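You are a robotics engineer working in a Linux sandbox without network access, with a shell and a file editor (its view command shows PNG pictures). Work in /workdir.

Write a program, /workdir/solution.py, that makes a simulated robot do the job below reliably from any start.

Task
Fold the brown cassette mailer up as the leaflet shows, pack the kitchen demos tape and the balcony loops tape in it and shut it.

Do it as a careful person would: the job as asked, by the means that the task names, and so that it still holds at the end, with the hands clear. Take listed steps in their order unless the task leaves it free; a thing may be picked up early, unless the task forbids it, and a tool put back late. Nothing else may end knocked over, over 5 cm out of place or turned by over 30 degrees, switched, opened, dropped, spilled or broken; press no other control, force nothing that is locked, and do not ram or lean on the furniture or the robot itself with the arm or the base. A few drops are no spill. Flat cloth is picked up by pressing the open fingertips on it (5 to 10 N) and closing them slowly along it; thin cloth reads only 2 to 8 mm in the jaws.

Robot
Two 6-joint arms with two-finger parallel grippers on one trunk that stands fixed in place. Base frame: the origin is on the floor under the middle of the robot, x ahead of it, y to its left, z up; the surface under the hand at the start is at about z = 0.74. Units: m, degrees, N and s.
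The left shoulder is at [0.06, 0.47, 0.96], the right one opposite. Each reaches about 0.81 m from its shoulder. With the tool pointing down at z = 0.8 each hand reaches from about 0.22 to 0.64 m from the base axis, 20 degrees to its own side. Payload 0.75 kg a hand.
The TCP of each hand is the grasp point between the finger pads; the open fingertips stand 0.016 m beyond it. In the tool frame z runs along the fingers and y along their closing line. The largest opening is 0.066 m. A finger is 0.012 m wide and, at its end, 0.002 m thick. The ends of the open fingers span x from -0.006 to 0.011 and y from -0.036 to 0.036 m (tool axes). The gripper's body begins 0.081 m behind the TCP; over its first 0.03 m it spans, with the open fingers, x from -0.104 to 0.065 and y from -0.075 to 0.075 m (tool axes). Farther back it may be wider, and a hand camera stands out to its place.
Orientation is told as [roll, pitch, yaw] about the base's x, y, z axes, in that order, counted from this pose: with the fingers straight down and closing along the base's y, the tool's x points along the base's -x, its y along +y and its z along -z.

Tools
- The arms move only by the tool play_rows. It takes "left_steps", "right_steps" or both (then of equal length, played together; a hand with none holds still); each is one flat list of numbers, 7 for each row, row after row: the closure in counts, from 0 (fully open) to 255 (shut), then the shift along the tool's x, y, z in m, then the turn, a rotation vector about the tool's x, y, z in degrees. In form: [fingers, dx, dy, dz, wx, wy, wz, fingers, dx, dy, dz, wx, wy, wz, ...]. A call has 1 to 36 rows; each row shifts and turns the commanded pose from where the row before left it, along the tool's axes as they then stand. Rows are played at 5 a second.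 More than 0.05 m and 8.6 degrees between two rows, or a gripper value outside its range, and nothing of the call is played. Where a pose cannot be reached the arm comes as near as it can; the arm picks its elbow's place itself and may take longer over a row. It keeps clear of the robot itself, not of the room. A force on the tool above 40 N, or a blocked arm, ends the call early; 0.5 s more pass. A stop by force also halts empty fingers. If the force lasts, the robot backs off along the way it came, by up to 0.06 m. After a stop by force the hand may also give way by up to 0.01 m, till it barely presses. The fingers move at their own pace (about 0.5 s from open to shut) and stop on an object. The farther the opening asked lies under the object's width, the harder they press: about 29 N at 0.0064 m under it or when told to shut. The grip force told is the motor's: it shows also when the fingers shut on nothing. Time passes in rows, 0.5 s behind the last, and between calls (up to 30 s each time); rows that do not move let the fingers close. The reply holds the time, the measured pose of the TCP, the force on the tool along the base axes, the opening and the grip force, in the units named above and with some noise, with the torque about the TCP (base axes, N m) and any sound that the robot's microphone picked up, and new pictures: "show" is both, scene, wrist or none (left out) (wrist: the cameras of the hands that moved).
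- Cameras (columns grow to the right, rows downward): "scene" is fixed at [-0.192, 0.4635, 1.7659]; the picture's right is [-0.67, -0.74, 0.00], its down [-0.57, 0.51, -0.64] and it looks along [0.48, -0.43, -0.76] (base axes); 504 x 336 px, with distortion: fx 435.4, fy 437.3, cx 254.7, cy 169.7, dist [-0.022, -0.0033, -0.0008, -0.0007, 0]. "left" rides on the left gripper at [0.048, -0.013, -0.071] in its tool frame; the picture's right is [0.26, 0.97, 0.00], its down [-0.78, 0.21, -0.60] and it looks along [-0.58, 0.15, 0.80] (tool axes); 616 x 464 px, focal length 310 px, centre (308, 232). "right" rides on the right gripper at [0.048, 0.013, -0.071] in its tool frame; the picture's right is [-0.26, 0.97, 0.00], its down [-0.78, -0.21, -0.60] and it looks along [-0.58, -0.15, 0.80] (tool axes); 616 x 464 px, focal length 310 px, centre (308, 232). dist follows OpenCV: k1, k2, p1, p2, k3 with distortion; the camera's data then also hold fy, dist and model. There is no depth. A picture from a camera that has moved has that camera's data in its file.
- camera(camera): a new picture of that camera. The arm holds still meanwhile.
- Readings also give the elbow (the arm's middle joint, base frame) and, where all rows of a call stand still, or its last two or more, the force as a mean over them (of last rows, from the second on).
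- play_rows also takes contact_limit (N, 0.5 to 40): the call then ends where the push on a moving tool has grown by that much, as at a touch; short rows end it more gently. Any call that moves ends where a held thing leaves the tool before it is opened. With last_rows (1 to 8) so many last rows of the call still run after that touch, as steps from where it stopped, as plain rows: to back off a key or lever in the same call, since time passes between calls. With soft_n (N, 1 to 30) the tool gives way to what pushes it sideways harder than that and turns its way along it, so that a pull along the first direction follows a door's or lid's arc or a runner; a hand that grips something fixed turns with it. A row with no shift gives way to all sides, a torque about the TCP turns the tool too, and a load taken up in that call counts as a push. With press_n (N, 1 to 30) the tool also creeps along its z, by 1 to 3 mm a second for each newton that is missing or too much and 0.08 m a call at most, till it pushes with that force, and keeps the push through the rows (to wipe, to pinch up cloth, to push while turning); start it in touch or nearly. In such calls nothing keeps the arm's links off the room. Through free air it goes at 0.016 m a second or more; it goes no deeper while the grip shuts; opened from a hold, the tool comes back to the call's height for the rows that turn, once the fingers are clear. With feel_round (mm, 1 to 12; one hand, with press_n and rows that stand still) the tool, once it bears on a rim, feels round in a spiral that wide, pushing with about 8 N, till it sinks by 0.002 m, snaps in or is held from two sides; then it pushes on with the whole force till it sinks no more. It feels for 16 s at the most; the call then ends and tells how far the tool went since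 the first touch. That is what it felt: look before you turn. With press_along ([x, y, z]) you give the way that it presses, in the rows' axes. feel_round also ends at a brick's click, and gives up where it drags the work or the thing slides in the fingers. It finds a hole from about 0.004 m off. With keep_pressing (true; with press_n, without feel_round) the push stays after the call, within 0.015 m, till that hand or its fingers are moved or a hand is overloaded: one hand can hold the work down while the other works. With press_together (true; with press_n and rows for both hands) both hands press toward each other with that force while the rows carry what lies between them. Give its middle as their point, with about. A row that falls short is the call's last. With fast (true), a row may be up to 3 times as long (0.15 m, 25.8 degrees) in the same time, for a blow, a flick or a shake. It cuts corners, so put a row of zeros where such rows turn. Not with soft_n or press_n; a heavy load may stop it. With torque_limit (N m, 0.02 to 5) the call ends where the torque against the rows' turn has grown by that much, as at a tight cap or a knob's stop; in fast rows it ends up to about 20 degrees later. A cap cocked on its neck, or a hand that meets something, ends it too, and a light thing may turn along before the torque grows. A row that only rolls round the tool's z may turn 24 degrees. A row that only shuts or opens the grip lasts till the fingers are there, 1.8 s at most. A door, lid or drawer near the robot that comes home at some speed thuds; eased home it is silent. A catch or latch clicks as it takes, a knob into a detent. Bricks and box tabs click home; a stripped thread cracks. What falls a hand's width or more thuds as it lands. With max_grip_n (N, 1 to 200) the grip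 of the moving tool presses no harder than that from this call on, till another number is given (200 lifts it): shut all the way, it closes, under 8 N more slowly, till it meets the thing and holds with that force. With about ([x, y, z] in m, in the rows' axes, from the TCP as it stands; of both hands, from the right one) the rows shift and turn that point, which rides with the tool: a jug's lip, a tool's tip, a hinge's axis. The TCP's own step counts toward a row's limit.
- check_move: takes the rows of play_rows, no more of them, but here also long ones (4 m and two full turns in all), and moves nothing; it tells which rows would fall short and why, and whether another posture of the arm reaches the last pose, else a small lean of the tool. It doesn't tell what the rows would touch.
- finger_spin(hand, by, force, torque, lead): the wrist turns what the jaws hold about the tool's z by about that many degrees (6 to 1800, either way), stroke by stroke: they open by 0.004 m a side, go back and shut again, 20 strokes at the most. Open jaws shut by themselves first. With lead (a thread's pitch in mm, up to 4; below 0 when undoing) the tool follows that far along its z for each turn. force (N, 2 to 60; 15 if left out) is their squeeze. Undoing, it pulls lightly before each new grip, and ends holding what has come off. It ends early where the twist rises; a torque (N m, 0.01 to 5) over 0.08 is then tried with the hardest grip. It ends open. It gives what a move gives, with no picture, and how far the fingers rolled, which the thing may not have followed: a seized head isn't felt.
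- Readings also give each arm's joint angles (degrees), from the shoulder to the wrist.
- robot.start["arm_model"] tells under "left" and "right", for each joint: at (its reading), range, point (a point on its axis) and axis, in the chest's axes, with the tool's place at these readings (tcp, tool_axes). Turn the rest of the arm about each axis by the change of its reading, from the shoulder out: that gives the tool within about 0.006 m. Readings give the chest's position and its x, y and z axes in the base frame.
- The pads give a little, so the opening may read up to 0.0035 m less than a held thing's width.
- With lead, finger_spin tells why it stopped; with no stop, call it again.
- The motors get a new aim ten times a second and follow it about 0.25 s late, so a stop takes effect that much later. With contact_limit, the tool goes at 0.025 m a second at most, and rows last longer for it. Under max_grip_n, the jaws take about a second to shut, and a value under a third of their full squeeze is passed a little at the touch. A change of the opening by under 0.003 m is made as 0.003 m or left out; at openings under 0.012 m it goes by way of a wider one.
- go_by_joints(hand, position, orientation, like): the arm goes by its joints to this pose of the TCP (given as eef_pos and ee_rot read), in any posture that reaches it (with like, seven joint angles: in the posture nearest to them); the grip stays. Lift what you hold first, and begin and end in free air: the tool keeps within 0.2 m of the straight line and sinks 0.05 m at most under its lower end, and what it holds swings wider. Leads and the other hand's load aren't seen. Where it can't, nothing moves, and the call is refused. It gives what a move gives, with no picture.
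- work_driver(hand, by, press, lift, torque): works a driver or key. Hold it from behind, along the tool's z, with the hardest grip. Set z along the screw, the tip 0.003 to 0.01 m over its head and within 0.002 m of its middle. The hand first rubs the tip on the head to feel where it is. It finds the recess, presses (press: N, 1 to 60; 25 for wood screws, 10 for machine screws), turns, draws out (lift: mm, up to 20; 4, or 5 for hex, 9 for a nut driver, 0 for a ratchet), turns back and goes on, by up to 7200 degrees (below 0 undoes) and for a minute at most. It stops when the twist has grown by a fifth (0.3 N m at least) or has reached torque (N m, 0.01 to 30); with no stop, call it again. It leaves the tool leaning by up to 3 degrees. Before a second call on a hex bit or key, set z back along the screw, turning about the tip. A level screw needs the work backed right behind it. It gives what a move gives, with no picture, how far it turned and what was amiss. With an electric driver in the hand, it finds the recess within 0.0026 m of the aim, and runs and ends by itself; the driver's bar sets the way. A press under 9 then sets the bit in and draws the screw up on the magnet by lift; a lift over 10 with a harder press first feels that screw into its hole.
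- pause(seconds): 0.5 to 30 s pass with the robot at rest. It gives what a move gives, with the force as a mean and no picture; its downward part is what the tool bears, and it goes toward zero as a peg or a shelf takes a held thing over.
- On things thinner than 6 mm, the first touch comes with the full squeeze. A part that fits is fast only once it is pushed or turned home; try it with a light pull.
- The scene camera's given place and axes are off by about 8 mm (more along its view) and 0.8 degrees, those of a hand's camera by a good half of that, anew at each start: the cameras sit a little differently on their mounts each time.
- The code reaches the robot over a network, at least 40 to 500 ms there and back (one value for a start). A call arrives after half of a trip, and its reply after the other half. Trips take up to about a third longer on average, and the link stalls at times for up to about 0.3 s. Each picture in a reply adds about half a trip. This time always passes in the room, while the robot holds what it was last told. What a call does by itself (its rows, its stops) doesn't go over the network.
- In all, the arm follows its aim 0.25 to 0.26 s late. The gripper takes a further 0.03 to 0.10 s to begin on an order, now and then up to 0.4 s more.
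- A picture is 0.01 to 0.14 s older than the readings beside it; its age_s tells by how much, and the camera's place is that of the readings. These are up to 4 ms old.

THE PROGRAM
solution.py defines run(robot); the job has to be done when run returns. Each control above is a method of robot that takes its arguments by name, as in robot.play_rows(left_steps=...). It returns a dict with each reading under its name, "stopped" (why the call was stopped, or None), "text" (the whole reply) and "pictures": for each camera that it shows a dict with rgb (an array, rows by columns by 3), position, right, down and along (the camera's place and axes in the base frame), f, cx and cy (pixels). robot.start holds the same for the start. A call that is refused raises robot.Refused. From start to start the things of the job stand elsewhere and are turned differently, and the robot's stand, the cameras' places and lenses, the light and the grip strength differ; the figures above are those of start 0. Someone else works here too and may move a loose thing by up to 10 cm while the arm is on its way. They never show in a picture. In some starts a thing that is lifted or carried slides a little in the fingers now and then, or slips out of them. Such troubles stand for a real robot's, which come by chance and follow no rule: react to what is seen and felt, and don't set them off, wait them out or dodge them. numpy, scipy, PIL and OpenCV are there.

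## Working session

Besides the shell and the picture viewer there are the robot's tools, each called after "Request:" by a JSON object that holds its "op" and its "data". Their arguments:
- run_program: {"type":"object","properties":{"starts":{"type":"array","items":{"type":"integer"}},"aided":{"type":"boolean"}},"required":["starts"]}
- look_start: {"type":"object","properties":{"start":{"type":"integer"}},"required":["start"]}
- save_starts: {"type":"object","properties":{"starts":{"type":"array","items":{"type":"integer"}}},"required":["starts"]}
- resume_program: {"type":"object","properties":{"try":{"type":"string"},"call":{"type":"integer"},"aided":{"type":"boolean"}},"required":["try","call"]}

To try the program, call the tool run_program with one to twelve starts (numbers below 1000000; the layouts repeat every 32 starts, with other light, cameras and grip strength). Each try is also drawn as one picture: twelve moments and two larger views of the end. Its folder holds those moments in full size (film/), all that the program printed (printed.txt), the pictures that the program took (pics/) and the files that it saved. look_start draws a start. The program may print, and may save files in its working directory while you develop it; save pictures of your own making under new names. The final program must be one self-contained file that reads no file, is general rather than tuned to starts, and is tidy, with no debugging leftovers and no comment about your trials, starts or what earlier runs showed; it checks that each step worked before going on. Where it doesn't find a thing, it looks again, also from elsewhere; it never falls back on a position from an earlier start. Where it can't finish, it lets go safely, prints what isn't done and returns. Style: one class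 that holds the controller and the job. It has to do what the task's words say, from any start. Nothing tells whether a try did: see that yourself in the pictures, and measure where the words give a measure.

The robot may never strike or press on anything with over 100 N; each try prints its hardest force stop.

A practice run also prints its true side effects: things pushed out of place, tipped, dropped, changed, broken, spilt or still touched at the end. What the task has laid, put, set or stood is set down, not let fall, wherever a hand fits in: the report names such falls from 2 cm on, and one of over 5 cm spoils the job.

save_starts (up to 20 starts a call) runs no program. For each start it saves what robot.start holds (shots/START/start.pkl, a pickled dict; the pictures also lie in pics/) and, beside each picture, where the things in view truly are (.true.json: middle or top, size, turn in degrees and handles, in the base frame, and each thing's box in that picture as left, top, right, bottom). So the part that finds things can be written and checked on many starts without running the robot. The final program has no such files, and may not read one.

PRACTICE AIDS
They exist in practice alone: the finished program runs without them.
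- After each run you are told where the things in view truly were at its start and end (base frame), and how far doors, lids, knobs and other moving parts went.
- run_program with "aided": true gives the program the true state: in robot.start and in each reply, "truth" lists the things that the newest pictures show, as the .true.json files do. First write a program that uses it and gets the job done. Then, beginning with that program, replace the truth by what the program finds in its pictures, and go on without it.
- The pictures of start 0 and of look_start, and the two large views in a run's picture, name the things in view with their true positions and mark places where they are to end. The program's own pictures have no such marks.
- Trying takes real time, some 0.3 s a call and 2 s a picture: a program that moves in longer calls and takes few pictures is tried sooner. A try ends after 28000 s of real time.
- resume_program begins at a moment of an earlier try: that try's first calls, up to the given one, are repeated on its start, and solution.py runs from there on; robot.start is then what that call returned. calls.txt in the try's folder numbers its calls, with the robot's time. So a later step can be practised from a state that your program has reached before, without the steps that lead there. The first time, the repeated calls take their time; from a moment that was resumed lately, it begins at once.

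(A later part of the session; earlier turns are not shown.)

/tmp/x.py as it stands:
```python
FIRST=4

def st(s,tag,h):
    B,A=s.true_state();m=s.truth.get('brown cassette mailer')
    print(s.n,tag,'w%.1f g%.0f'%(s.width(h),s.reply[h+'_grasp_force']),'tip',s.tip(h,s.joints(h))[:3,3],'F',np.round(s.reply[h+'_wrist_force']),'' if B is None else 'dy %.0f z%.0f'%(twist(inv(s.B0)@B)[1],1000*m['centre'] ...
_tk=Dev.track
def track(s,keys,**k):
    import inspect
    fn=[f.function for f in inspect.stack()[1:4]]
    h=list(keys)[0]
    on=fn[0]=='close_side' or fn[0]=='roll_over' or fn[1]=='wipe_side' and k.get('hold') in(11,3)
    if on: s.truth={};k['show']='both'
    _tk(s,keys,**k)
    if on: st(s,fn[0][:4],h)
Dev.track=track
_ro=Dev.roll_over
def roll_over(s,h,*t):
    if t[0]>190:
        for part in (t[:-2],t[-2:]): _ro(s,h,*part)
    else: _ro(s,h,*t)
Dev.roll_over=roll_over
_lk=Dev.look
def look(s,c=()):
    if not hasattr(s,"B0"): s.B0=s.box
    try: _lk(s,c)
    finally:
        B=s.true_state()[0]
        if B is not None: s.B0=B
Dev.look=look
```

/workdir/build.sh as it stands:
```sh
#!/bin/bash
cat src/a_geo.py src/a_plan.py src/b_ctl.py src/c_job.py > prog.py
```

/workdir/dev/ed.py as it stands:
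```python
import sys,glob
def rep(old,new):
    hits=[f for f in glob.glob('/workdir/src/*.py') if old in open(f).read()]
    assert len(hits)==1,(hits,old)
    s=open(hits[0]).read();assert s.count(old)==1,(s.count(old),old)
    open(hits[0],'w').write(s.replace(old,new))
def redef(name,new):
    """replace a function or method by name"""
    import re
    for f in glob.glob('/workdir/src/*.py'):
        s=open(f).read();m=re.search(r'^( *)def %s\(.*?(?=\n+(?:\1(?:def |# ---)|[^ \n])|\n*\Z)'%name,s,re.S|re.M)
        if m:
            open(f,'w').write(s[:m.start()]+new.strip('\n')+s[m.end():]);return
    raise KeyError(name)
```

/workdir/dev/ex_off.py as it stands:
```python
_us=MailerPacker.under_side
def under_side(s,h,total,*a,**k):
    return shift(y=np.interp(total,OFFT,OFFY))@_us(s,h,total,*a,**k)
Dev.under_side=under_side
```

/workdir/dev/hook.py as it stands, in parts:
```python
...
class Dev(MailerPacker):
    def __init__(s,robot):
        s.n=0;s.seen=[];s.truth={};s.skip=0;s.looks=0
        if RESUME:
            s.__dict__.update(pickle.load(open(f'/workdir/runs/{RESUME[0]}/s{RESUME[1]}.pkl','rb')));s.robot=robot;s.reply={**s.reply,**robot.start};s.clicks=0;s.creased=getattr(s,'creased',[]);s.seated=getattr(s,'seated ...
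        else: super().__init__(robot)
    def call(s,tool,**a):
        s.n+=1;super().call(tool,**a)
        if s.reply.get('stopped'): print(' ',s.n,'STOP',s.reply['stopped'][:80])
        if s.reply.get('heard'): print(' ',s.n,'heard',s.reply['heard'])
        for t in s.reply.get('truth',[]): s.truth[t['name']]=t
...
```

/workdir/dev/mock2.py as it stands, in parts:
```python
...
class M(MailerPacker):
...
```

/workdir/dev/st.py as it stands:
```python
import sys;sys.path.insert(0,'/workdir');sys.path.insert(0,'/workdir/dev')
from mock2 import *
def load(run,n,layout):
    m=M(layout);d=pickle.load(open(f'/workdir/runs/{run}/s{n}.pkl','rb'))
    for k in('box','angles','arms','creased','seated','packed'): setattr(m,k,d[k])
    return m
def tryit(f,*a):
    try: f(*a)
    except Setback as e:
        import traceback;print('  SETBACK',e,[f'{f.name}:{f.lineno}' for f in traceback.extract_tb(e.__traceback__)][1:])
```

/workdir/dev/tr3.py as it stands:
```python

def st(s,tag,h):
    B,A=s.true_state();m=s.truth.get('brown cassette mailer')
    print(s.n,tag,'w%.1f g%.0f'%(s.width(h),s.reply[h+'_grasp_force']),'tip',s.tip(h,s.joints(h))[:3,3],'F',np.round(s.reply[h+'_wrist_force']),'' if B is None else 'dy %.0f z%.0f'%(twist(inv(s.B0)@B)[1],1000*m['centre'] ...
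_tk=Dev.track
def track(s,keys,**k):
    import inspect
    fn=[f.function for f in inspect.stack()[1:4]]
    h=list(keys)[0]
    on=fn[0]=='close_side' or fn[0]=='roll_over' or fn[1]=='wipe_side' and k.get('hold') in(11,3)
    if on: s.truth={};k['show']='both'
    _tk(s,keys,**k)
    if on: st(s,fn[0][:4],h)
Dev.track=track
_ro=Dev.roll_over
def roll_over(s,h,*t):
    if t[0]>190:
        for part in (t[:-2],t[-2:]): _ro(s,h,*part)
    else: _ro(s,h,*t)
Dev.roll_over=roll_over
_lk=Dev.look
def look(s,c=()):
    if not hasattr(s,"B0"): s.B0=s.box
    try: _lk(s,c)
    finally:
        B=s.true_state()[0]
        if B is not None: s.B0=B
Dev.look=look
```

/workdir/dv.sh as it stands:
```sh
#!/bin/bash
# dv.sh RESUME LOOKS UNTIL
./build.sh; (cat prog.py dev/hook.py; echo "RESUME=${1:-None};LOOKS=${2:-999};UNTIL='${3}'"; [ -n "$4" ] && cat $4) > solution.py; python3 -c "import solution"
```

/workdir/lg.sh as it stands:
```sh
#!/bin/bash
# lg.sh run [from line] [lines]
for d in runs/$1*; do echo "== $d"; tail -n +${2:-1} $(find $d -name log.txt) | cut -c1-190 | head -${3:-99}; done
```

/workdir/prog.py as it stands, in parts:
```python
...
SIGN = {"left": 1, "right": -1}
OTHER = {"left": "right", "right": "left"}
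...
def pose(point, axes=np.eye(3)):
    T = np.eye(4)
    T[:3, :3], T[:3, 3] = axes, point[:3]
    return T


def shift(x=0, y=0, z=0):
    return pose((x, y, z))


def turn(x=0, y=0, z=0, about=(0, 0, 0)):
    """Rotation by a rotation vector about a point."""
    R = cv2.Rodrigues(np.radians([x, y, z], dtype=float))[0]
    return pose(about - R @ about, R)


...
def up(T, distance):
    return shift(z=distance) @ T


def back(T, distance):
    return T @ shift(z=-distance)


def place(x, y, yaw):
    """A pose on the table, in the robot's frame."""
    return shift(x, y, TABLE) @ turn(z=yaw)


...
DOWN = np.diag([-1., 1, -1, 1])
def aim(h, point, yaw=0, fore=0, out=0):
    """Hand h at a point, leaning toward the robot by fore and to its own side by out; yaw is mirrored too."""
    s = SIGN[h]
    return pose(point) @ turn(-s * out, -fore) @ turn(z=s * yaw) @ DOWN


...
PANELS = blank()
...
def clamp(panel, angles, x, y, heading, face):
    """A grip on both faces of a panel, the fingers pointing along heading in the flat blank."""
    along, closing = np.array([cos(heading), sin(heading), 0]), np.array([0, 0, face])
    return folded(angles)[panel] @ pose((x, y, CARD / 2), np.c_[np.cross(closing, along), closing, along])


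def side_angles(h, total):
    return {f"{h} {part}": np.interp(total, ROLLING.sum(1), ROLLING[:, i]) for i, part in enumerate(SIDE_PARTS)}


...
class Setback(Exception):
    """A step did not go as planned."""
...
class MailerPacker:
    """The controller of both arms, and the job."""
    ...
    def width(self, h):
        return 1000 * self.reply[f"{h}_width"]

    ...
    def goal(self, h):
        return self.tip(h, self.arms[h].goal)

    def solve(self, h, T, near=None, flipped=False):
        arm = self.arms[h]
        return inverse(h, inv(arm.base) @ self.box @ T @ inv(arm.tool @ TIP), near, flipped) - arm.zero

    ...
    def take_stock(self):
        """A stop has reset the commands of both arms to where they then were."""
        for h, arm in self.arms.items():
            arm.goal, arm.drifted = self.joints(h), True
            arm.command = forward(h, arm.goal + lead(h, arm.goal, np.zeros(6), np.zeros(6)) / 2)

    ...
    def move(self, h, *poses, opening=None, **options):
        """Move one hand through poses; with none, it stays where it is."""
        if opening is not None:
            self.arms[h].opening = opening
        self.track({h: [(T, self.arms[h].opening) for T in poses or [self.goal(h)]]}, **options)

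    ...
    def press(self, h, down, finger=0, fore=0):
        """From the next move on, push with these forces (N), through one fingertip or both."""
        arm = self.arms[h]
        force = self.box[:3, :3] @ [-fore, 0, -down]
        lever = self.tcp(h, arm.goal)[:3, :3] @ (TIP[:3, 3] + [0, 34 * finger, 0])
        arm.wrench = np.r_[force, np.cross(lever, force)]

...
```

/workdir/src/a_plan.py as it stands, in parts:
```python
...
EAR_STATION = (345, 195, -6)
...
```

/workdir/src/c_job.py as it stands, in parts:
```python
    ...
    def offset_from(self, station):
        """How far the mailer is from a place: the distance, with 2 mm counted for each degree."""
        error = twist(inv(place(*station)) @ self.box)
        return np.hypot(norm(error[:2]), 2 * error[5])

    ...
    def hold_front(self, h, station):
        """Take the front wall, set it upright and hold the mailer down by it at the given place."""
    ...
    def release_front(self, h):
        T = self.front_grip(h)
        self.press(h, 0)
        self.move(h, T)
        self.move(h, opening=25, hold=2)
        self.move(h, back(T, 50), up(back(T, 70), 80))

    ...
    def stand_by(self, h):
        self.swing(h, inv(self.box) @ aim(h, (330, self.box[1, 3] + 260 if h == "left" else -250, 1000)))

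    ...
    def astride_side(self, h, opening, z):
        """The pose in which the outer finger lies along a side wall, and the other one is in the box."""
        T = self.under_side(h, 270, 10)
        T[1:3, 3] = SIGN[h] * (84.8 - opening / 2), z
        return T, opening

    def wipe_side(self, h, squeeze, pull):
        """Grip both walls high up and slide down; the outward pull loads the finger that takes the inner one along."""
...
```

```bash
cd /workdir; python3 - <<'EOF'
import sys; sys.path.insert(0,'dev')
from ed import rep, redef
rep('''        except self.robot.Refused as refusal:
''','''        except self.robot.Refused as refusal:
            self.take_stock()
''')
rep('''"""A stop has reset the commands of both arms to where they then were."""''','''"""After a stop or a refusal, go on from where both arms are."""''')
rep('''            command = self.command(h, q)
            self.call("go_by_joints", hand=h, position=(command[:3, 3] / 1000).tolist(),
                      orientation=Rotation.from_matrix((command @ DOWN)[:3, :3]).as_euler("xyz", degrees=True).tolist(),
                      like=np.insert(np.degrees(q), 2, 0).tolist())
            arm.drifted = False
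            if self.reply["stopped"]:
                self.take_stock()
                raise Setback(self.reply["stopped"])
''','''            self.change_posture(h, q)
''')
rep('''    def swing(self, h, T''','''    def change_posture(self, h, q):
        """Let the arm find its own way to these joints; where it finds none, start from a little further out."""
        for _ in range(4):
            command = self.command(h, q)
            turned = Rotation.from_matrix((command @ DOWN)[:3, :3]).as_euler("xyz", degrees=True)
            try:
                self.call("go_by_joints", hand=h, position=(command[:3, 3] / 1000).tolist(),
                          orientation=turned.tolist(), like=np.insert(np.degrees(q), 2, 0).tolist())
            except Setback:
                self.move(h, shift(-10, 30 * SIGN[h], 20) @ self.goal(h), hold=1)
                continue
            if self.reply["stopped"]:
                self.take_stock()
                raise Setback(self.reply["stopped"])
            self.arms[h].drifted = False
            return
        raise Setback(f"the {h} arm finds no way to its next posture")

    def swing(self, h, T''')
rep('''        self.stand_by(h)
        self.hold_front(OTHER[h], EAR_STATION)
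''','''        if self.offset_from(EAR_STATION) > 25:
            self.stand_by("right")
            self.hold_front("left", EAR_STATION)
            return self.release_front("left")
        self.stand_by(h)
        self.hold_front(OTHER[h], EAR_STATION)
''')
rep('self.offset_from(station) > 22:','self.offset_from(station) > 14:')
rep('''        angles = dict(self.angles)
        for _ in range(2):''','''        rigid = TRAY if len(self.seated) == 2 else ()
        angles = self.angles | dict.fromkeys(rigid, 90)
        for _ in range(2):''')
rep('if angles[name]} |','if angles[name] and name not in rigid} |')
rep('self.seated = []','self.seated = set()')
rep('self.seated.append(h)','self.seated.add(h)')
rep('''WALLS_UP = {''','''TRAY = [name for name in PANELS if name not in ("base", "lid", "flap", "left wing", "right wing")]
WALLS_UP = {''')
rep('''        for squeeze, pull in 2 * [(18, 10), (20, 18), (16, 24), (21, 12)]:
            if self.clicks < 2 and 6 < self.width(h) < 22:
''','''        for count, (squeeze, pull) in enumerate(2 * [(18, 10), (20, 18), (16, 24), (21, 12)]):
            if self.clicks < 2 and 6 < self.width(h) < 22:
                if count == 2 and h == "right":
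                    self.pin_floor()
''')
rep('''    def close_side(self, h):''','''    def pin_floor(self):
        """Move the left fingertips from the back ear to the floor, so that the mailer can neither tip nor slide."""
        h, T = "left", aim("left", (-12, 15, 3.5), -90, 8, 24)
        self.leave_box(h)
        self.swing(h, shift(0, 50, 25) @ back(T, 70), 0)
        self.move(h, back(T, 70), up(T, 6), step=15, hold=1)
        self.move(h, T, step=2)
        self.press(h, 15)
        self.move(h, hold=2)

    def leave_box(self, h):
        self.press(h, 0)
        self.move(h, up(self.goal(h), 15), up(back(self.goal(h), 50), 50))

    def close_side(self, h):''')
rep('''        self.press("left", 0)
        self.move("left", up(self.goal("left"), 15), up(back(self.goal("left"), 50), 50))
''','''        self.leave_box("left")
''')
EOF
sed -i "s/s.seated=getattr(s,'seated',\['right'\] if FIRST==5 else \['right','left'\] if FIRST>5 else \[\])/s.seated=set(s.seated)/" dev/hook.py; sed -i "s/    return m$/    m.seated=set(m.seated);return m/" dev/st.py; ./build.sh; cat dev/lk.py | head -30; python3 - <<'EOF'
import sys;sys.path.insert(0,'dev')
from st import *
import re
n=[int(l.split()[0]) for l in open('runs/096_start75/log.txt') if re.match(r'\d+ t\d+ box',l) and 'ro=51' in l][0];print(n)
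m=load('096_start75',n,11)
ot=MailerPacker.track
def tr(s,keys,**k):
    ot(s,keys,**k)
    if k.get('hold')==3 and k.get('step')==8 and 'right' in keys:
        print('PIN');s.pin_floor();s.wipe_side('right',16,24)
M.track=tr
tryit(m.fold_right_side)
M.track=ot
for yaw in(-7,-12,-17):
  m=load('096_start78',465,14);m.box=place(356,117,yaw);print(yaw);tryit(m.crease_wing,'right')
EOF
```

```text
import sys;sys.path.insert(0,'/workdir/dev')
from vt import *
def getlook(run,n):
    box,angles,changed,seen,(B,A),packed=pickle.load(open(f'/workdir/runs/{run}/look{n}.pkl','rb'))
    m=MailerPacker.__new__(MailerPacker);m.box=box;m.angles=angles;m.packed=packed
    return m,[mkview(d) for d in seen],changed,B,A
if __name__=='__main__':
    m,views,changed,B,A=getlook(sys.argv[1],int(sys.argv[2]))
    print(changed,{k:round(v) for k,v in m.angles.items() if v})
    fit=m.locate(views,changed);print(fit.quality,{k:round(v) for k,v in fit.angles.items() if v}, A)
    sheet([draw(v,solids(fit.box,fit.angles),camera=c) for v,c in zip(views,fit.cameras)]+[draw(v,solids(m.box,m.angles),'card') for v in views],2,.9)
261
 roll_over:1082 close_side:1123 fold_right_side:1178 12 rows: r joint1 -0@11, r rail-right inner -18@11
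 close_side:1126 fold_right_side:1178 7 rows: r joint1 -5@2, r rail-right inner -18@0
 close_side:1128 fold_right_side:1178 10 rows: r joint1 -3@0, r rail-right inner -18@1
PIN
 pin_floor:1111 close_side:1128 fold_right_side:1178 10 rows: l d405-other -10@8, r motor-other -0@8, r wrist-other -10@8, l rail-lid -6@8, l rail-left wing -4@7
 pin_floor:1112 close_side:1128 fold_right_side:1178 4 rows: l d405-other -9@0, l rail-lid -6@0, l rail-left wing -4@0, l cam-left front ear -4@3, r rail-other -4@3, r motor-other -0@1, r wrist-other -9@0
 pin_floor:1114 close_side:1128 fold_right_side:1178 3 rows: l d405-other -8@0, l rail-lid -6@2, l rail-left wing -4@1, l cam-left front ear -4@2, r rail-other -4@2, r motor-other -0@0, r wrist-other -6@1
 wipe_side:1096 close_side:1128 fold_right_side:1178 3 rows: l d405-other -8@1, r rail-other -4@1, r motor-other -0@1, r wrist-other -6@1, r joint1 -1@0, r rail-right inner -18@1
 wipe_side:1097 close_side:1128 fold_right_side:1178 2 rows: l d405-other -34@1, r rail-other -27@1, r motor-other -2@1, r wrist-other -2@0, r rail-right inner -10@0
 wipe_side:1098 close_side:1128 fold_right_side:1178 12 rows: l d405-other -34@8, r rail-other -27@5, r motor-other -2@7
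 wipe_side:1101 close_side:1128 fold_right_side:1178 17 rows: l d405-other -31@0, r rail-other -25@0, r motor-other -0@0, r rail-right inner -18@11, r cam-right inner -5@13
 wipe_side:1103 close_side:1128 fold_right_side:1178 2 rows: r rail-right inner -18@0, r cam-right inner -4@0
 wipe_side:1104 close_side:1128 fold_right_side:1178 5 rows: l d405-other -8@4, r rail-other -7@4, r motor-other -2@4, r wrist-other -7@4, r joint1 -1@2, r rail-right inner -18@4
 wipe_side:1096 close_side:1133 fold_right_side:1178 3 rows: l d405-other -8@0, r rail-other -7@1, r motor-other -2@1, r wrist-other -7@1, r joint1 -1@0, r rail-right inner -18@1
 wipe_side:1097 close_side:1133 fold_right_side:1178 2 rows: l d405-other -34@1, r rail-other -27@1, r motor-other -2@0, r wrist-other -2@0, r rail-right inner -8@0
 wipe_side:1098 close_side:1133 fold_right_side:1178 12 rows: l d405-other -34@2, r rail-other -27@4, r motor-other -2@11
 wipe_side:1101 close_side:1133 fold_right_side:1178 15 rows: l d405-other -31@0, r rail-other -25@0, r motor-other -1@0, r wrist-other -0@13, r rail-right inner -18@9
 wipe_side:1103 close_side:1133 fold_right_side:1178 2 rows: l d405-other -4@0, r rail-other -4@0, r rail-right inner -18@0
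 wipe_side:1104 close_side:1133 fold_right_side:1178 3 rows: l d405-other -8@1, r rail-other -7@0, r motor-other -2@1, r wrist-other -7@1, r joint1 -1@0, r rail-right inner -18@0
 close_side:1135 fold_right_side:1178 5 rows: l d405-other -8@2, r rail-other -7@2, r motor-other -2@2, r wrist-other -7@2, r joint1 -1@1, r rail-right inner -18@1
 close_side:1136 fold_right_side:1178 7 rows: l d405-other -36@1, r rail-other -25@2, r motor-other -1@0, r finger-other -14@2
 leave_box:1118 fold_right_side:1179 5 rows: l rail-lid -6@0, l rail-left wing -4@0, l rail-flap -2@2
 swing:647 seat_side:1146 fold_right_side:1180 37 rows: l d405-other -18@15, r d405-other -20@14
-7
 swing:647 crease_wing:1349 29 rows: l joint5 -6@28
 crease_wing:1350 4 rows: l joint5 -10@2
  SETBACK the left arm would pass a joint's limit ['crease_wing:1350', 'approach:663', 'move:615', 'track:609', 'play:66', 'play:570']
-12
 crease_wing:1350 4 rows: l joint5 -3@2
 crease_wing:1351 9 rows: l joint5 -5@2, l rail-flap -1@4
 crease_wing:1361 24 rows: r rail-right wing -3@23, r joint3 -2@22
 crease_wing:1369 12 rows: l joint5 -5@4, l rail-flap -1@2
-17
 crease_wing:1351 9 rows: l rail-flap -1@4
 crease_wing:1361 24 rows: r rail-right wing -3@22
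 crease_wing:1369 12 rows: l joint5 -7@4, l rail-flap -1@2
```

```bash
cd /workdir; cat >> dev/st.py <<'EOF'
import io,contextlib,re,copy
def worst(f,*a,skip=()):
    b=io.StringIO()
    with contextlib.redirect_stdout(b): tryit(f,*a)
    t=b.getvalue();d={}
    if 'SETBACK' in t: d['SETBACK']=-99
    for k,v in re.findall(r'[:,] ([lr] [a-z0-9 -]+?|arm-arm) (-\d+)@',t):
        if not any(s in k for s in skip): d[k]=min(d.get(k,0),int(v))
    return d
EOF
cat > /tmp/s1.py <<'EOF'
import sys;sys.path.insert(0,'/workdir/dev')
from st import *
from multiprocessing import Pool
import itertools
m0=load('096_start75',261,11);m0.angles.update({**side_angles('right',270),'back':88,'right front ear':90,'right back ear':90,'left back ear':75,'left front ear':85})
def f(p):
    m=copy.deepcopy(m0);x,y,yaw,fore,out=p;T=aim('left',(x,y,3.5),yaw,fore,out);d={}
    try: m.arms['left'].goal=m.solve('left',T);m.arms['left'].opening=0
    except Setback: return -999,p,{}
    for z in(4,36,100):
        m.arms['right'].goal=m.solve('right',m.astride_side('right',10,z)[0]);m.arms['right'].opening=10;m.shown=set()
        for k,v in worst(m.check,[{'left':(m.arms['left'].goal,0)}]).items(): d[k]=min(d.get(k,0),v)
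    return sum(d.values()),p,d
P=list(itertools.product((-10,-25),(15,30),(90,60,120,30,0),(5,15,25),(20,30,40)))
R=sorted(Pool(4).map(f,P),key=lambda r:-r[0])
for r in R[:12]: print(r)
EOF
nproc; time python3 /tmp/s1.py
```

```text
2
(0, (-10, 30, 90, 15, 30), {'l rail-front': 0})
(0, (-10, 30, 60, 15, 30), {'l rail-front': 0})
(0, (-10, 30, 120, 5, 40), {})
(0, (-10, 30, 120, 15, 20), {})
(0, (-10, 30, 120, 15, 30), {'l rail-front': 0})
(0, (-10, 30, 30, 5, 40), {})
(0, (-10, 30, 30, 15, 40), {})
(0, (-25, 15, 120, 5, 30), {'l rail-front': 0})
(0, (-25, 30, 90, 5, 30), {})
(0, (-25, 30, 90, 5, 40), {})
(0, (-25, 30, 90, 15, 30), {})
(0, (-25, 30, 60, 15, 30), {})
real	0m3.814s
user	0m6.674s
sys	0m0.365s
```

```bash
cd /workdir; cat > /tmp/s2.py <<'EOF'
import sys;sys.path.insert(0,'/workdir/dev')
from st import *
from multiprocessing import Pool
import itertools
m0=load('096_start78',465,14)
for a in m0.arms.values(): a.zero[:]=0
def f(p):
    y,lean,duck,ducks=p;d={};J=[]
    for box in((356,117,-6),(360,112,-10),(362,110,-14)):
        m=copy.deepcopy(m0);m.box=place(*box);s=-1;m.arms['right'].goal=m.solve('right',inv(m.box)@aim('right',(330,-250,1000)))
        T = clamp("front", WALLS_UP, -91, -s * y, s * lean, s)
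        way=[back(pose(T[:3, 3], (turn(y=-k * duck) @ T)[:3, :3]), distance) for distance, k in ((60, 1), (32, 1), (10, 1), (0, .6), (0, 0))]
        way[0]=shift(-20,-40*s,20)@way[0]
        Q=[m.solve('left',W) for W in way];m.arms['left'].goal=Q[0];J.append(round(max(abs(np.degrees(q[5])) for q in Q)))
        for k,v in worst(m.check,[{'left':(q,30)} for q in Q],skip=('jump',)).items(): d[k]=min(d.get(k,0),v)
    return sum(d.values()),p,J,d
P=list(itertools.product((-22,-10),(0,8,16,24,32),(14,22),(0,)))
for r in Pool(4).map(f,P): print(r)
EOF
python3 /tmp/s2.py; sed -i 's/m.packed=packed$/m.packed=packed;m.seated={"left","right"} if "lid" in changed and "left outer" not in changed else set()/' dev/lk.py; python3 dev/lk.py 096_start78 446 | cut -c1-330
```

```text
(-3, (-22, 0, 14, 0), [159, 154, 149], {'l rail-flap': -3})
(-10, (-22, 0, 22, 0), [175, 171, 166], {'l joint5': -10, 'l rail-flap': 0})
(-3, (-22, 8, 14, 0), [153, 146, 139], {'l rail-flap': -3})
(-11, (-22, 8, 22, 0), [175, 168, 161], {'l joint5': -10, 'l rail-flap': -1})
(-3, (-22, 16, 14, 0), [138, 129, 119], {'l rail-flap': -3})
(-8, (-22, 16, 22, 0), [173, 159, 143], {'l joint5': -8})
(-3, (-22, 24, 14, 0), [107, 96, 91], {'l rail-flap': -3})
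(0, (-22, 24, 22, 0), [146, 98, 91], {})
(-8, (-22, 32, 14, 0), [74, 74, 72], {'l rail-flap': -3, 'l rail-left wing': -5})
(-4, (-22, 32, 22, 0), [74, 74, 72], {'l rail-left wing': -4})
(-3, (-10, 0, 14, 0), [159, 153, 148], {'l rail-flap': -3})
(-10, (-10, 0, 22, 0), [175, 171, 166], {'l joint5': -10, 'l rail-flap': 0})
(-3, (-10, 8, 14, 0), [152, 144, 137], {'l rail-flap': -3})
(-11, (-10, 8, 22, 0), [175, 167, 160], {'l joint5': -10, 'l rail-flap': -1})
(-3, (-10, 16, 14, 0), [136, 126, 116], {'l rail-flap': -3})
(-8, (-10, 16, 22, 0), [173, 158, 138], {'l joint5': -8})
(-8, (-10, 24, 14, 0), [103, 93, 89], {'l rail-flap': -3, 'l rail-left wing': -5})
(-5, (-10, 24, 22, 0), [117, 93, 89], {'l rail-left wing': -5})
(-15, (-10, 32, 14, 0), [72, 71, 70], {'l rail-flap': -2, 'l rail-left wing': -13})
(-13, (-10, 32, 22, 0), [72, 71, 70], {'l rail-left wing': -13})
('lid', 'flap') {'front': 89, 'back': 95, 'lid': -9, 'flap': 76, 'left front ear': 91, 'left back ear': 90, 'left outer': 90, 'left top': 90, 'left inner': 90, 'right front ear': 87, 'right back ear': 90, 'right outer': 90, 'right top': 90, 'right inner': 90}
0.8855263157894737 {'front': 90, 'back': 90, 'lid': 1, 'flap': 73, 'left front ear': 90, 'left back ear': 90, 'left outer': 90, 'left top': 90, 'left inner': 90, 'right front ear': 90, 'right back ear': 90, 'right outer': 90, 'right top': 90, 'right inner': 90} {'flap': 72.8, 'left wing': 7.5, 'left top': 90.1, 'lid': 1.5, 'left
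```

```bash
cd /workdir; python3 - <<'EOF'
import sys; sys.path.insert(0,'dev')
from ed import rep, redef
rep('(-22, 8, -1, 22)','(-22, 8, -1, 16)')
rep('aim("left", (-12, 15, 3.5), -90, 8, 24)','aim("left", (-20, 28, 3.5), 90, 8, 33)')
rep('''        self.leave_box("left")
''','''        self.leave_box("left")
        self.stand_by("left")
''')
EOF
./build.sh; python3 - <<'EOF'
import sys;sys.path.insert(0,'dev')
from st import *
m=load('096_start75',261,11)
ot=MailerPacker.track
def tr(s,keys,**k):
    ot(s,keys,**k)
    if k.get('hold')==3 and k.get('step')==8 and 'right' in keys:
        s.angles.update(side_angles('right',270));s.pin_floor();s.wipe_side('right',16,24)
M.track=tr
print(worst(m.fold_right_side))
M.track=ot
for yaw in(-6,-10,-14):
  m=load('096_start78',465,14);m.box=place(358,114,yaw);print(yaw,worst(m.crease_wing,'right'))
EOF
(echo "FIRST=4"; cat dev/tr3.py) >/tmp/x.py; ./dv.sh "('096_start75',261)" 1 "" /tmp/x.py
```

```text
{'r joint1': -5, 'r rail-right inner': -18}
-6 {'l rail-flap': -5, 'r rail-right wing': -3}
-10 {'l rail-flap': -5, 'r rail-right wing': -3}
-14 {'l rail-flap': -5, 'r joint3': -9, 'r rail-right wing': -3}
```

Request:
{"op": "resume_program", "data": {"try": "096_start75", "call": 261, "aided": true}}

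```text
start 75: the program ran to its end; ended at 846 s after 37 calls; force stops 0; side effects: none; picture: runs/097_start75/film.png
truly, at the start (base frame, m): brown cassette mailer middle [0.369, 0.19, 0.741], turned -56.0 degrees; kitchen demos tape middle [0.341, -0.12, 0.784], turned -80.0 degrees; brown cassette mailer inside top [0.372, 0.192, 0.743], turned -56.0 degrees; balcony loops tape middle [0.355, -0.198, 0.784], turned -80.0 degrees; tape stand middle [0.348, -0.159, 0.753], turned -80.0 degrees; brown cassette mailer back wall middle [0.436, 0.236, 0.741], turned to -0.0 degrees (shut 90.0, open 0.0); brown cassette mailer front wall middle [0.302, 0.144, 0.741], turned to 0.0 degrees (shut 90.0, open 0.0); brown cassette mailer left outer wall middle [0.306, 0.283, 0.741], turned to -0.0 degrees (shut 90.0, open 0.0); brown cassette mailer right outer wall middle [0.432, 0.097, 0.741], turned to -0.0 degrees (shut 90.0, open 0.0); brown cassette mailer left back ear middle [0.377, 0.32, 0.741], turned to 0.0 degrees (shut 90.0, open 0.0); brown cassette mailer left front ear middle [0.245, 0.23, 0.741], turned to -0.0 degrees (shut 90.0, open 0.0); brown cassette mailer right back ear middle [0.493, 0.15, 0.741], turned to 0.0 degrees (shut 90.0, open 0.0); brown cassette mailer right front ear middle [0.36, 0.06, 0.741], turned to -0.0 degrees (shut 90.0, open 0.0); brown cassette mailer left wall top middle [0.288, 0.31, 0.741], turned to 0.0 degrees (shut 90.0, open 0.0); brown cassette mailer right wall top middle [0.45, 0.07, 0.741], turned to 0.0 degrees (shut 90.0, open 0.0); brown cassette mailer lid middle [0.502, 0.281, 0.741], turned to -0.0 degrees (shut 90.0, open 0.0)
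truly, at the end (base frame, m): brown cassette mailer middle [0.346, 0.128, 0.741], turned -95.0 degrees; kitchen demos tape middle [0.341, -0.12, 0.784], turned -80.0 degrees; brown cassette mailer inside top [0.35, 0.128, 0.743], turned -95.0 degrees; balcony loops tape middle [0.355, -0.198, 0.784], turned -80.0 degrees; brown cassette mailer tuck flap middle [0.406, 0.123, 0.926], turned to -0.0 degrees (shut 90.0, open 0.0); brown cassette mailer right lid wing middle [0.395, 0.031, 0.851], turned to -1.3 degrees (shut 90.0, open 0.0); brown cassette mailer left lid wing middle [0.41, 0.216, 0.851], turned to 0.3 degrees (shut 90.0, open 0.0); brown cassette mailer lid middle [0.402, 0.123, 0.85], turned to -0.1 degrees (shut 90.0, open 0.0); brown cassette mailer right wall top middle [0.339, 0.048, 0.799], turned to 92.8 degrees (shut 90.0, open 0.0); brown cassette mailer right outer wall middle [0.338, 0.045, 0.771], turned to 89.5 degrees (shut 90.0, open 0.0); brown cassette mailer right inner wall middle [0.339, 0.052, 0.771], turned to 86.5 degrees (shut 90.0, open 0.0); brown cassette mailer left front ear middle [0.322, 0.21, 0.77], turned to 90.7 degrees (shut 90.0, open 0.0); brown cassette mailer right front ear middle [0.308, 0.051, 0.77], turned to 89.4 degrees (shut 90.0, open 0.0); brown cassette mailer right back ear middle [0.369, 0.046, 0.77], turned to 89.4 degrees (shut 90.0, open 0.0); brown cassette mailer left back ear middle [0.385, 0.212, 0.77], turned to 73.4 degrees (shut 90.0, open 0.0); brown cassette mailer left inner wall middle [0.361, 0.303, 0.754], turned to 0.6 degrees (shut 90.0, open 0.0)
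truly, parts that move: brown cassette mailer back wall turns from 90 (shut) to 0 (open) degrees: -0 at the start, -0.1 to 132 on the way, 87.7 at the end; brown cassette mailer front wall turns from 90 (shut) to 0 (open) degrees: 0 at the start, 0 to 143.7 on the way, 87.9 at the end; brown cassette mailer left outer wall turns from 90 (shut) to 0 (open) degrees: -0 at the start, -0 to 24 on the way, 7.3 at the end; brown cassette mailer right outer wall turns from 90 (shut) to 0 (open) degrees: -0 at the start, -0 to 90.5 on the way, 89.5 at the end; brown cassette mailer left back ear turns from 90 (shut) to 0 (open) degrees: 0 at the start, -21.7 to 133.5 on the way, 73.4 at the end; brown cassette mailer left front ear turns from 90 (shut) to 0 (open) degrees: -0 at the start, -29.3 to 152.7 on the way, 90.7 at the end; brown cassette mailer right back ear turns from 90 (shut) to 0 (open) degrees: 0 at the start, -0.4 to 135.8 on the way, 89.4 at the end; brown cassette mailer right front ear turns from 90 (shut) to 0 (open) degrees: -0 at the start, -14.5 to 141.2 on the way, 89.4 at the end
0 setbacks; stopped by hook
```

```bash
cd /workdir; ./lg.sh 097 | cut -c1-140
```

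```text
== runs/097_start75
  squared fr=85 ba=92 lbe=74 lfe=91
270 roll w63.1 g0 tip [ -6.5 -54.3  62.6] F [-2. -6.  3.] dy 2 z1 ro=90.3 rt=66.5 ri=14.8 fr=84.4
271 roll w49.6 g0 tip [ -3.9 -55.9  34.9] F [-5. -9.  3.] dy 10 z0 ro=90.4 rt=95.5 ri=21.6 ba=90.6 fr=84.9
272 roll w41.0 g0 tip [ -5.  -64.8  19.8] F [-3. -9.  3.] dy 11 z0 ro=90.3 rt=97.8 ri=47.7 ba=90.0 fr=85.5
  273 STOP stopped in row 6 (right hand): the held thing left the tool; the commanded pose 
274 clos w24.8 g2 tip [ -6.1 -72.2   3.2] F [0. 2. 1.] dy 5 z1 ro=88.9 rt=89.2 ri=74.8 ba=88.7 fr=85.8
275 clos w8.3 g20 tip [ -4.8 -80.7   6.8] F [-0. -1.  0.] dy 4 z4 ro=89.8 rt=73.2 ri=107.0 ba=87.4 fr=85.7
278 move w8.3 g22 tip [ -4.2 -77.6  41.5] F [ 1.  4. -1.] dy 7 z3 ro=90.0 rt=69.6 ri=110.5 ba=86.9 fr=85.7
  279 heard click, click
279 move w8.8 g16 tip [ -7.  -84.6  10.2] F [ 4. 11. 19.] dy 1 z2 ro=89.6 rt=82.6 ri=97.9 ba=87.4 fr=87.4
  held up 6.2  close_side calls 13
298 t846 box 346,128,-5 e[-0.4  0.3 -0.1] q0.87 c1 fr=88/88 ba=88/88 lfe=73/91 lbe=83/73 lo=0/7 ro=91/90 rt=90/93 ri=90/86
stopped by hook
```

```bash
cd /workdir; (echo "FIRST=4;OFFT=(95,138,180,207,238,270);OFFY=(0,-8,-14,-14,-3,0)"; cat dev/tr3.py dev/ex_off.py) >/tmp/x.py; ./dv.sh "('096_start75',261)" 1 "" /tmp/x.py
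```

```text
(no output)
```

Request:
{"op": "resume_program", "data": {"try": "096_start75", "call": 261, "aided": true}}

```text
start 75: the program ran to its end; ended at 867 s after 44 calls; force stops 0; side effects: none; picture: runs/098_start75/film.png
truly, at the start (base frame, m): brown cassette mailer middle [0.369, 0.19, 0.741], turned -56.0 degrees; kitchen demos tape middle [0.341, -0.12, 0.784], turned -80.0 degrees; brown cassette mailer inside top [0.372, 0.192, 0.743], turned -56.0 degrees; balcony loops tape middle [0.355, -0.198, 0.784], turned -80.0 degrees; tape stand middle [0.348, -0.159, 0.753], turned -80.0 degrees; brown cassette mailer back wall middle [0.436, 0.236, 0.741], turned to -0.0 degrees (shut 90.0, open 0.0); brown cassette mailer front wall middle [0.302, 0.144, 0.741], turned to 0.0 degrees (shut 90.0, open 0.0); brown cassette mailer left outer wall middle [0.306, 0.283, 0.741], turned to -0.0 degrees (shut 90.0, open 0.0); brown cassette mailer right outer wall middle [0.432, 0.097, 0.741], turned to -0.0 degrees (shut 90.0, open 0.0); brown cassette mailer left back ear middle [0.377, 0.32, 0.741], turned to 0.0 degrees (shut 90.0, open 0.0); brown cassette mailer left front ear middle [0.245, 0.23, 0.741], turned to -0.0 degrees (shut 90.0, open 0.0); brown cassette mailer right back ear middle [0.493, 0.15, 0.741], turned to 0.0 degrees (shut 90.0, open 0.0); brown cassette mailer right front ear middle [0.36, 0.06, 0.741], turned to -0.0 degrees (shut 90.0, open 0.0); brown cassette mailer left wall top middle [0.288, 0.31, 0.741], turned to 0.0 degrees (shut 90.0, open 0.0); brown cassette mailer right wall top middle [0.45, 0.07, 0.741], turned to 0.0 degrees (shut 90.0, open 0.0); brown cassette mailer lid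 middle [0.502, 0.281, 0.741], turned to -0.0 degrees (shut 90.0, open 0.0)
truly, at the end (base frame, m): brown cassette mailer middle [0.343, 0.127, 0.741], turned -95.0 degrees; kitchen demos tape middle [0.341, -0.12, 0.784], turned -80.0 degrees; brown cassette mailer inside top [0.347, 0.127, 0.743], turned -95.0 degrees; balcony loops tape middle [0.355, -0.198, 0.784], turned -80.0 degrees; brown cassette mailer tuck flap middle [0.396, 0.122, 0.927], turned to -0.0 degrees (shut 90.0, open 0.0); brown cassette mailer right lid wing middle [0.387, 0.03, 0.851], turned to -1.2 degrees (shut 90.0, open 0.0); brown cassette mailer left lid wing middle [0.404, 0.215, 0.851], turned to 0.3 degrees (shut 90.0, open 0.0); brown cassette mailer lid middle [0.395, 0.122, 0.85], turned to -0.2 degrees (shut 90.0, open 0.0); brown cassette mailer right wall top middle [0.336, 0.047, 0.799], turned to 91.0 degrees (shut 90.0, open 0.0); brown cassette mailer right outer wall middle [0.335, 0.044, 0.771], turned to 89.5 degrees (shut 90.0, open 0.0); brown cassette mailer left front ear middle [0.32, 0.209, 0.77], turned to 91.0 degrees (shut 90.0, open 0.0); brown cassette mailer right inner wall middle [0.336, 0.051, 0.771], turned to 88.3 degrees (shut 90.0, open 0.0); brown cassette mailer right front ear middle [0.305, 0.05, 0.77], turned to 89.4 degrees (shut 90.0, open 0.0); brown cassette mailer right back ear middle [0.365, 0.045, 0.769], turned to 89.5 degrees (shut 90.0, open 0.0); brown cassette mailer left back ear middle [0.386, 0.217, 0.769], turned to 52.9 degrees (shut 90.0, open 0.0); brown cassette mailer left inner wall middle [0.36, 0.303, 0.75], turned to 0.6 degrees (shut 90.0, open 0.0)
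truly, parts that move: brown cassette mailer back wall turns from 90 (shut) to 0 (open) degrees: -0 at the start, -0 to 92.3 on the way, 90.1 at the end; brown cassette mailer front wall turns from 90 (shut) to 0 (open) degrees: 0 at the start, 0 to 88 on the way, 88 at the end; brown cassette mailer left outer wall turns from 90 (shut) to 0 (open) degrees: -0 at the start, -0 to 10.4 on the way, 4.5 at the end; brown cassette mailer right outer wall turns from 90 (shut) to 0 (open) degrees: -0 at the start, -0 to 90 on the way, 89.5 at the end; brown cassette mailer left back ear turns from 90 (shut) to 0 (open) degrees: 0 at the start, 0 to 79.1 on the way, 52.9 at the end; brown cassette mailer left front ear turns from 90 (shut) to 0 (open) degrees: -0 at the start, -0 to 91.1 on the way, 91 at the end; brown cassette mailer right back ear turns from 90 (shut) to 0 (open) degrees: 0 at the start, 0 to 89.5 on the way, 89.5 at the end; brown cassette mailer right front ear turns from 90 (shut) to 0 (open) degrees: -0 at the start, -0 to 89.7 on the way, 89.4 at the end
0 setbacks; stopped by hook
```

```bash
cd /workdir; ./lg.sh 098 | cut -c1-140
```

```text
== runs/098_start75
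  squared fr=85 ba=91 lbe=75 lfe=91
270 roll w60.4 g0 tip [ -5.5 -67.1  63.1] F [-1. -4.  3.] dy 3 z0 ro=88.0 rt=68.3 ri=11.5
271 roll w48.5 g0 tip [ -4.5 -65.7  34.8] F [-4. -9.  2.] dy 3 z0 ro=88.4 rt=93.9 ri=27.3 fr=84.6
272 roll w39.8 g1 tip [ -5.2 -67.6  19.1] F [-5. -9.  2.] dy 3 z0 ro=88.5 rt=95.3 ri=47.4 ba=91.3 fr=85.0
273 clos w28.1 g4 tip [ -7.3 -72.8   1.8] F [4. 9. 4.] dy 3 z0 ro=89.0 rt=95.9 ri=64.9 fr=85.3
274 clos w8.3 g20 tip [ -5.7 -81.2   2.8] F [-2. -5.  0.] dy 4 z1 ro=90.0 rt=69.8 ri=110.3 fr=85.3
277 move w8.7 g16 tip [ -5.3 -79.8  36.4] F [ 2.  2. -1.] dy 3 z5 ro=90.0 rt=69.3 ri=110.7 fr=85.3
278 move w8.7 g16 tip [ -7.7 -84.6   9.2] F [ 5. 15. 19.] dy 1 z0 ro=89.9 rt=72.0 ri=108.2 fr=85.3
  held up 5.2283 move w8.5 g23 tip [ -6.  -79.4  36.7] F [ 0. -1.  1.] dy 5 z2 ro=89.8 rt=74.7 ri=105.5 fr=85.3
  284 heard click, click
284 move w8.7 g20 tip [ -9.1 -89.1  15.5] F [ 5. 18. 21.] dy -3 z1 ro=89.6 rt=81.4 ri=99.0 fr=87.2
  held up 11.5  close_side calls 18
305 t867 box 343,127,-6 e[ 0.1  0.4 -0.6] q0.89 c1 fr=88/88 ba=90/90 lfe=78/91 lbe=83/53 ro=91/90 rt=90/91 ri=90/88
stopped by hook
```

```bash
cd /workdir; (echo "FIRST=4;OFFT=(95,138,180,207,238,270);OFFY=(0,-8,-12,-10,-2,0)"; cat dev/tr3.py dev/ex_off.py; cat <<'EOF'
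_w=MailerPacker.wipe_side
def wipe_side(s,h,*a):
    s.nw=getattr(s,'nw',0)+1
    if s.nw>2: _w(s,h,*a)
Dev.wipe_side=wipe_side
EOF
) >/tmp/x.py; ./dv.sh "('092_start68',260)" 1 "" /tmp/x.py
```

```text
(no output)
```

Request:
{"op": "resume_program", "data": {"try": "092_start68", "call": 260, "aided": true}}

```text
start 68: the program ran to its end; ended at 1033 s after 69 calls; force stops 0; side effects: none; picture: runs/099_start68/film.png
truly, at the start (base frame, m): brown cassette mailer middle [0.324, 0.133, 0.741], turned -94.0 degrees; kitchen demos tape middle [0.417, -0.165, 0.784], turned -94.0 degrees; brown cassette mailer inside top [0.328, 0.133, 0.743], turned -94.0 degrees; balcony loops tape middle [0.412, -0.245, 0.784], turned -94.0 degrees; brown cassette mailer left back ear middle [0.412, 0.23, 0.741], turned to 0.0 degrees (shut 90.0, open 0.0); brown cassette mailer left lid wing middle [0.492, 0.214, 0.741], turned to 0.0 degrees (shut 90.0, open 0.0); brown cassette mailer back wall middle [0.406, 0.127, 0.741], turned to -0.0 degrees (shut 90.0, open 0.0); brown cassette mailer left outer wall middle [0.332, 0.245, 0.741], turned to -0.0 degrees (shut 90.0, open 0.0); brown cassette mailer lid middle [0.485, 0.121, 0.741], turned to -0.0 degrees (shut 90.0, open 0.0); brown cassette mailer left wall top middle [0.335, 0.278, 0.741], turned to 0.0 degrees (shut 90.0, open 0.0); brown cassette mailer right inner wall middle [0.311, -0.043, 0.741], turned to 0.0 degrees (shut 90.0, open 0.0); brown cassette mailer left inner wall middle [0.337, 0.309, 0.741], turned to 0.0 degrees (shut 90.0, open 0.0); tape stand middle [0.415, -0.205, 0.753], turned -94.0 degrees; brown cassette mailer right wall top middle [0.313, -0.011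, 0.741], turned to 0.0 degrees (shut 90.0, open 0.0); brown cassette mailer tuck flap middle [0.561, 0.115, 0.741], turned to -0.0 degrees (shut 90.0, open 0.0); brown cassette mailer right outer wall middle [0.316, 0.021, 0.741], turned to -0.0 degrees (shut 90.0, open 0.0)
truly, at the end (base frame, m): brown cassette mailer middle [0.328, 0.126, 0.741], turned -92.0 degrees; kitchen demos tape middle [0.417, -0.165, 0.784], turned -94.0 degrees; brown cassette mailer inside top [0.332, 0.126, 0.743], turned -92.0 degrees; balcony loops tape middle [0.412, -0.245, 0.784], turned -94.0 degrees; brown cassette mailer right lid wing middle [0.418, 0.03, 0.843], turned to 2.3 degrees (shut 90.0, open 0.0); brown cassette mailer left lid wing middle [0.425, 0.216, 0.843], turned to 0.2 degrees (shut 90.0, open 0.0); brown cassette mailer tuck flap middle [0.454, 0.122, 0.911], turned to -0.0 degrees (shut 90.0, open 0.0); brown cassette mailer right inner wall middle [0.325, 0.033, 0.803], turned to 70.7 degrees (shut 90.0, open 0.0); brown cassette mailer right wall top middle [0.324, 0.006, 0.79], turned to 38.7 degrees (shut 90.0, open 0.0); brown cassette mailer lid middle [0.422, 0.123, 0.842], turned to -5.6 degrees (shut 90.0, open 0.0); brown cassette mailer right back ear middle [0.366, 0.041, 0.775], turned to 79.7 degrees (shut 90.0, open 0.0); brown cassette mailer right front ear middle [0.286, 0.046, 0.775], turned to 86.2 degrees (shut 90.0, open 0.0); brown cassette mailer left front ear middle [0.285, 0.224, 0.773], turned to 42.2 degrees (shut 90.0, open 0.0); brown cassette mailer left back ear middle [0.372, 0.21, 0.775], turned to 76.5 degrees (shut 90.0, open 0.0); brown cassette mailer right outer wall middle [0.325, 0.024, 0.764], turned to 51.1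 degrees (shut 90.0, open 0.0); brown cassette mailer left inner wall middle [0.334, 0.302, 0.755], turned to 0.7 degrees (shut 90.0, open 0.0)
truly, parts that move: brown cassette mailer left back ear turns from 90 (shut) to 0 (open) degrees: 0 at the start, 0 to 88 on the way, 76.5 at the end; brown cassette mailer left lid wing turns from 90 (shut) to 0 (open) degrees: 0 at the start, 0 to 0.3 on the way, 0.2 at the end; brown cassette mailer back wall turns from 90 (shut) to 0 (open) degrees: -0 at the start, -0 to 92.4 on the way, 70.3 at the end; brown cassette mailer left outer wall turns from 90 (shut) to 0 (open) degrees: -0 at the start, -0 to 12.7 on the way, 8 at the end; brown cassette mailer lid turns from 90 (shut) to 0 (open) degrees: -0 at the start, -6.9 to -0 on the way, -5.6 at the end; brown cassette mailer left wall top turns from 90 (shut) to 0 (open) degrees: 0 at the start, 0 to 0.8 on the way, 0.5 at the end; brown cassette mailer right inner wall turns from 90 (shut) to 0 (open) degrees: 0 at the start, 0 to 119.9 on the way, 70.7 at the end; brown cassette mailer left inner wall turns from 90 (shut) to 0 (open) degrees: 0 at the start, 0 to 0.9 on the way, 0.7 at the end
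1 setbacks; stopped by hook
```

```bash
cd /workdir; ./lg.sh 099 | cut -c1-140
```

```text
== runs/099_start68
  squared fr=86 ba=92 lbe=83 lfe=88
269 roll w60.5 g0 tip [ -7.  -65.8  65.1] F [-3. -7.  5.] dy 9 z0 ro=79.3 rt=73.2 ri=13.4 ba=92.3
270 roll w49.3 g0 tip [ -4.1 -61.2  39.2] F [-4. -9.  5.] dy 9 z0 ro=82.1 rt=68.9 ri=54.9 ba=91.7 fr=86.3
271 roll w40.9 g1 tip [ -5.9 -63.   26.9] F [-0. -1.  5.] dy 9 z0 ro=85.9 rt=48.6 ri=93.5 ba=91.7 fr=86.3
  272 STOP stopped in row 7 (right hand): the held thing left the tool; the commanded pose 
273 clos w26.9 g1 tip [ -6.8 -73.3   2.7] F [ -6. -10.   2.] dy 7 z0 ro=89.2 rt=63.7 ri=104.4 ba=91.5 fr=86.3
274 clos w8.0 g29 tip [ -4.6 -82.4   5. ] F [-3. -8. -0.] dy 0 z2 ro=90.0 rt=69.2 ri=110.9 ba=91.2 fr=86.1
283 move w12.9 g16 tip [ -6.6 -78.2  38.2] F [ 4.  9. -1.] dy -1 z15 ro=89.8 rt=65.9 ri=110.7 ba=81.2 fr=89.5
284 move w10.1 g17 tip [-20.4 -85.3  13.1] F [ 6. 34. 10.] dy -3 z4 ro=90.0 rt=67.8 ri=112.1 ba=81.3 fr=88.3
  held up 9.1289 move w8.4 g23 tip [ -7.2 -77.5  38.3] F [ 1.  3. -1.] dy 5 z1 ro=90.3 rt=62.2 ri=117.5 ba=80.9 fr=80.8
290 move w8.8 g20 tip [ -8.2 -78.4  23.5] F [ 4. 18. 24.] dy 5 z0 ro=90.0 rt=65.9 ri=114.0 ba=80.9 fr=80.9
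  held up 19.5295 move w8.0 g21 tip [ -3.5 -82.   37.7] F [ 3.  4. -5.] dy 1 z1 ro=90.4 rt=60.6 ri=119.0 ba=80.1 fr=80.3
296 move w8.8 g15 tip [ -6.  -82.2  14.4] F [ 5. 15. 19.] dy 1 z0 ro=90.2 rt=62.8 ri=116.9 ba=80.3 fr=80.4
  held up 10.4301 move w8.0 g22 tip [ -5.1 -83.   34.7] F [ 2.  2. -6.] dy -0 z1 ro=90.4 rt=59.6 ri=119.9 ba=80.2 fr=80.2
302 move w8.8 g20 tip [ -6.8 -83.8  24.9] F [ 6. 20. 22.] dy -0 z0 ro=90.2 rt=62.9 ri=116.8 ba=80.4 fr=80.3
  held up 20.9307 move w8.4 g22 tip [ -2. -85.  33.] F [-0. -7. -5.] dy -2 z1 ro=90.4 rt=60.3 ri=119.3 ba=80.5 fr=80.3
308 move w8.8 g23 tip [ -3.4 -86.4  30.1] F [ 9. 24. 23.] dy -3 z0 ro=90.2 rt=63.3 ri=116.4 ba=80.6 fr=80.4
  held up 26.1313 move w8.8 g21 tip [  2.2 -88.3  34.9] F [ -0. -11.  -4.] dy -6 z1 ro=90.4 rt=60.2 ri=119.3 ba=80.6 fr=80.5
314 move w8.8 g18 tip [ -0.8 -88.8  13.4] F [ 6. 10. 21.] dy -6 z0 ro=90.3 rt=62.8 ri=116.9 ba=80.6 fr=80.5
  held up 9.4Setback: the right inner wall did not click home
329 t1032 box 332,123,-2 e[ 4.4 -2.9  0.3] q0.78 c1 fr=72 ba=66 li=0/-6 lfe=46/42 lbe=87/76 ro=51/51 rt=52/39 ri=39/71
stopped by hook
```

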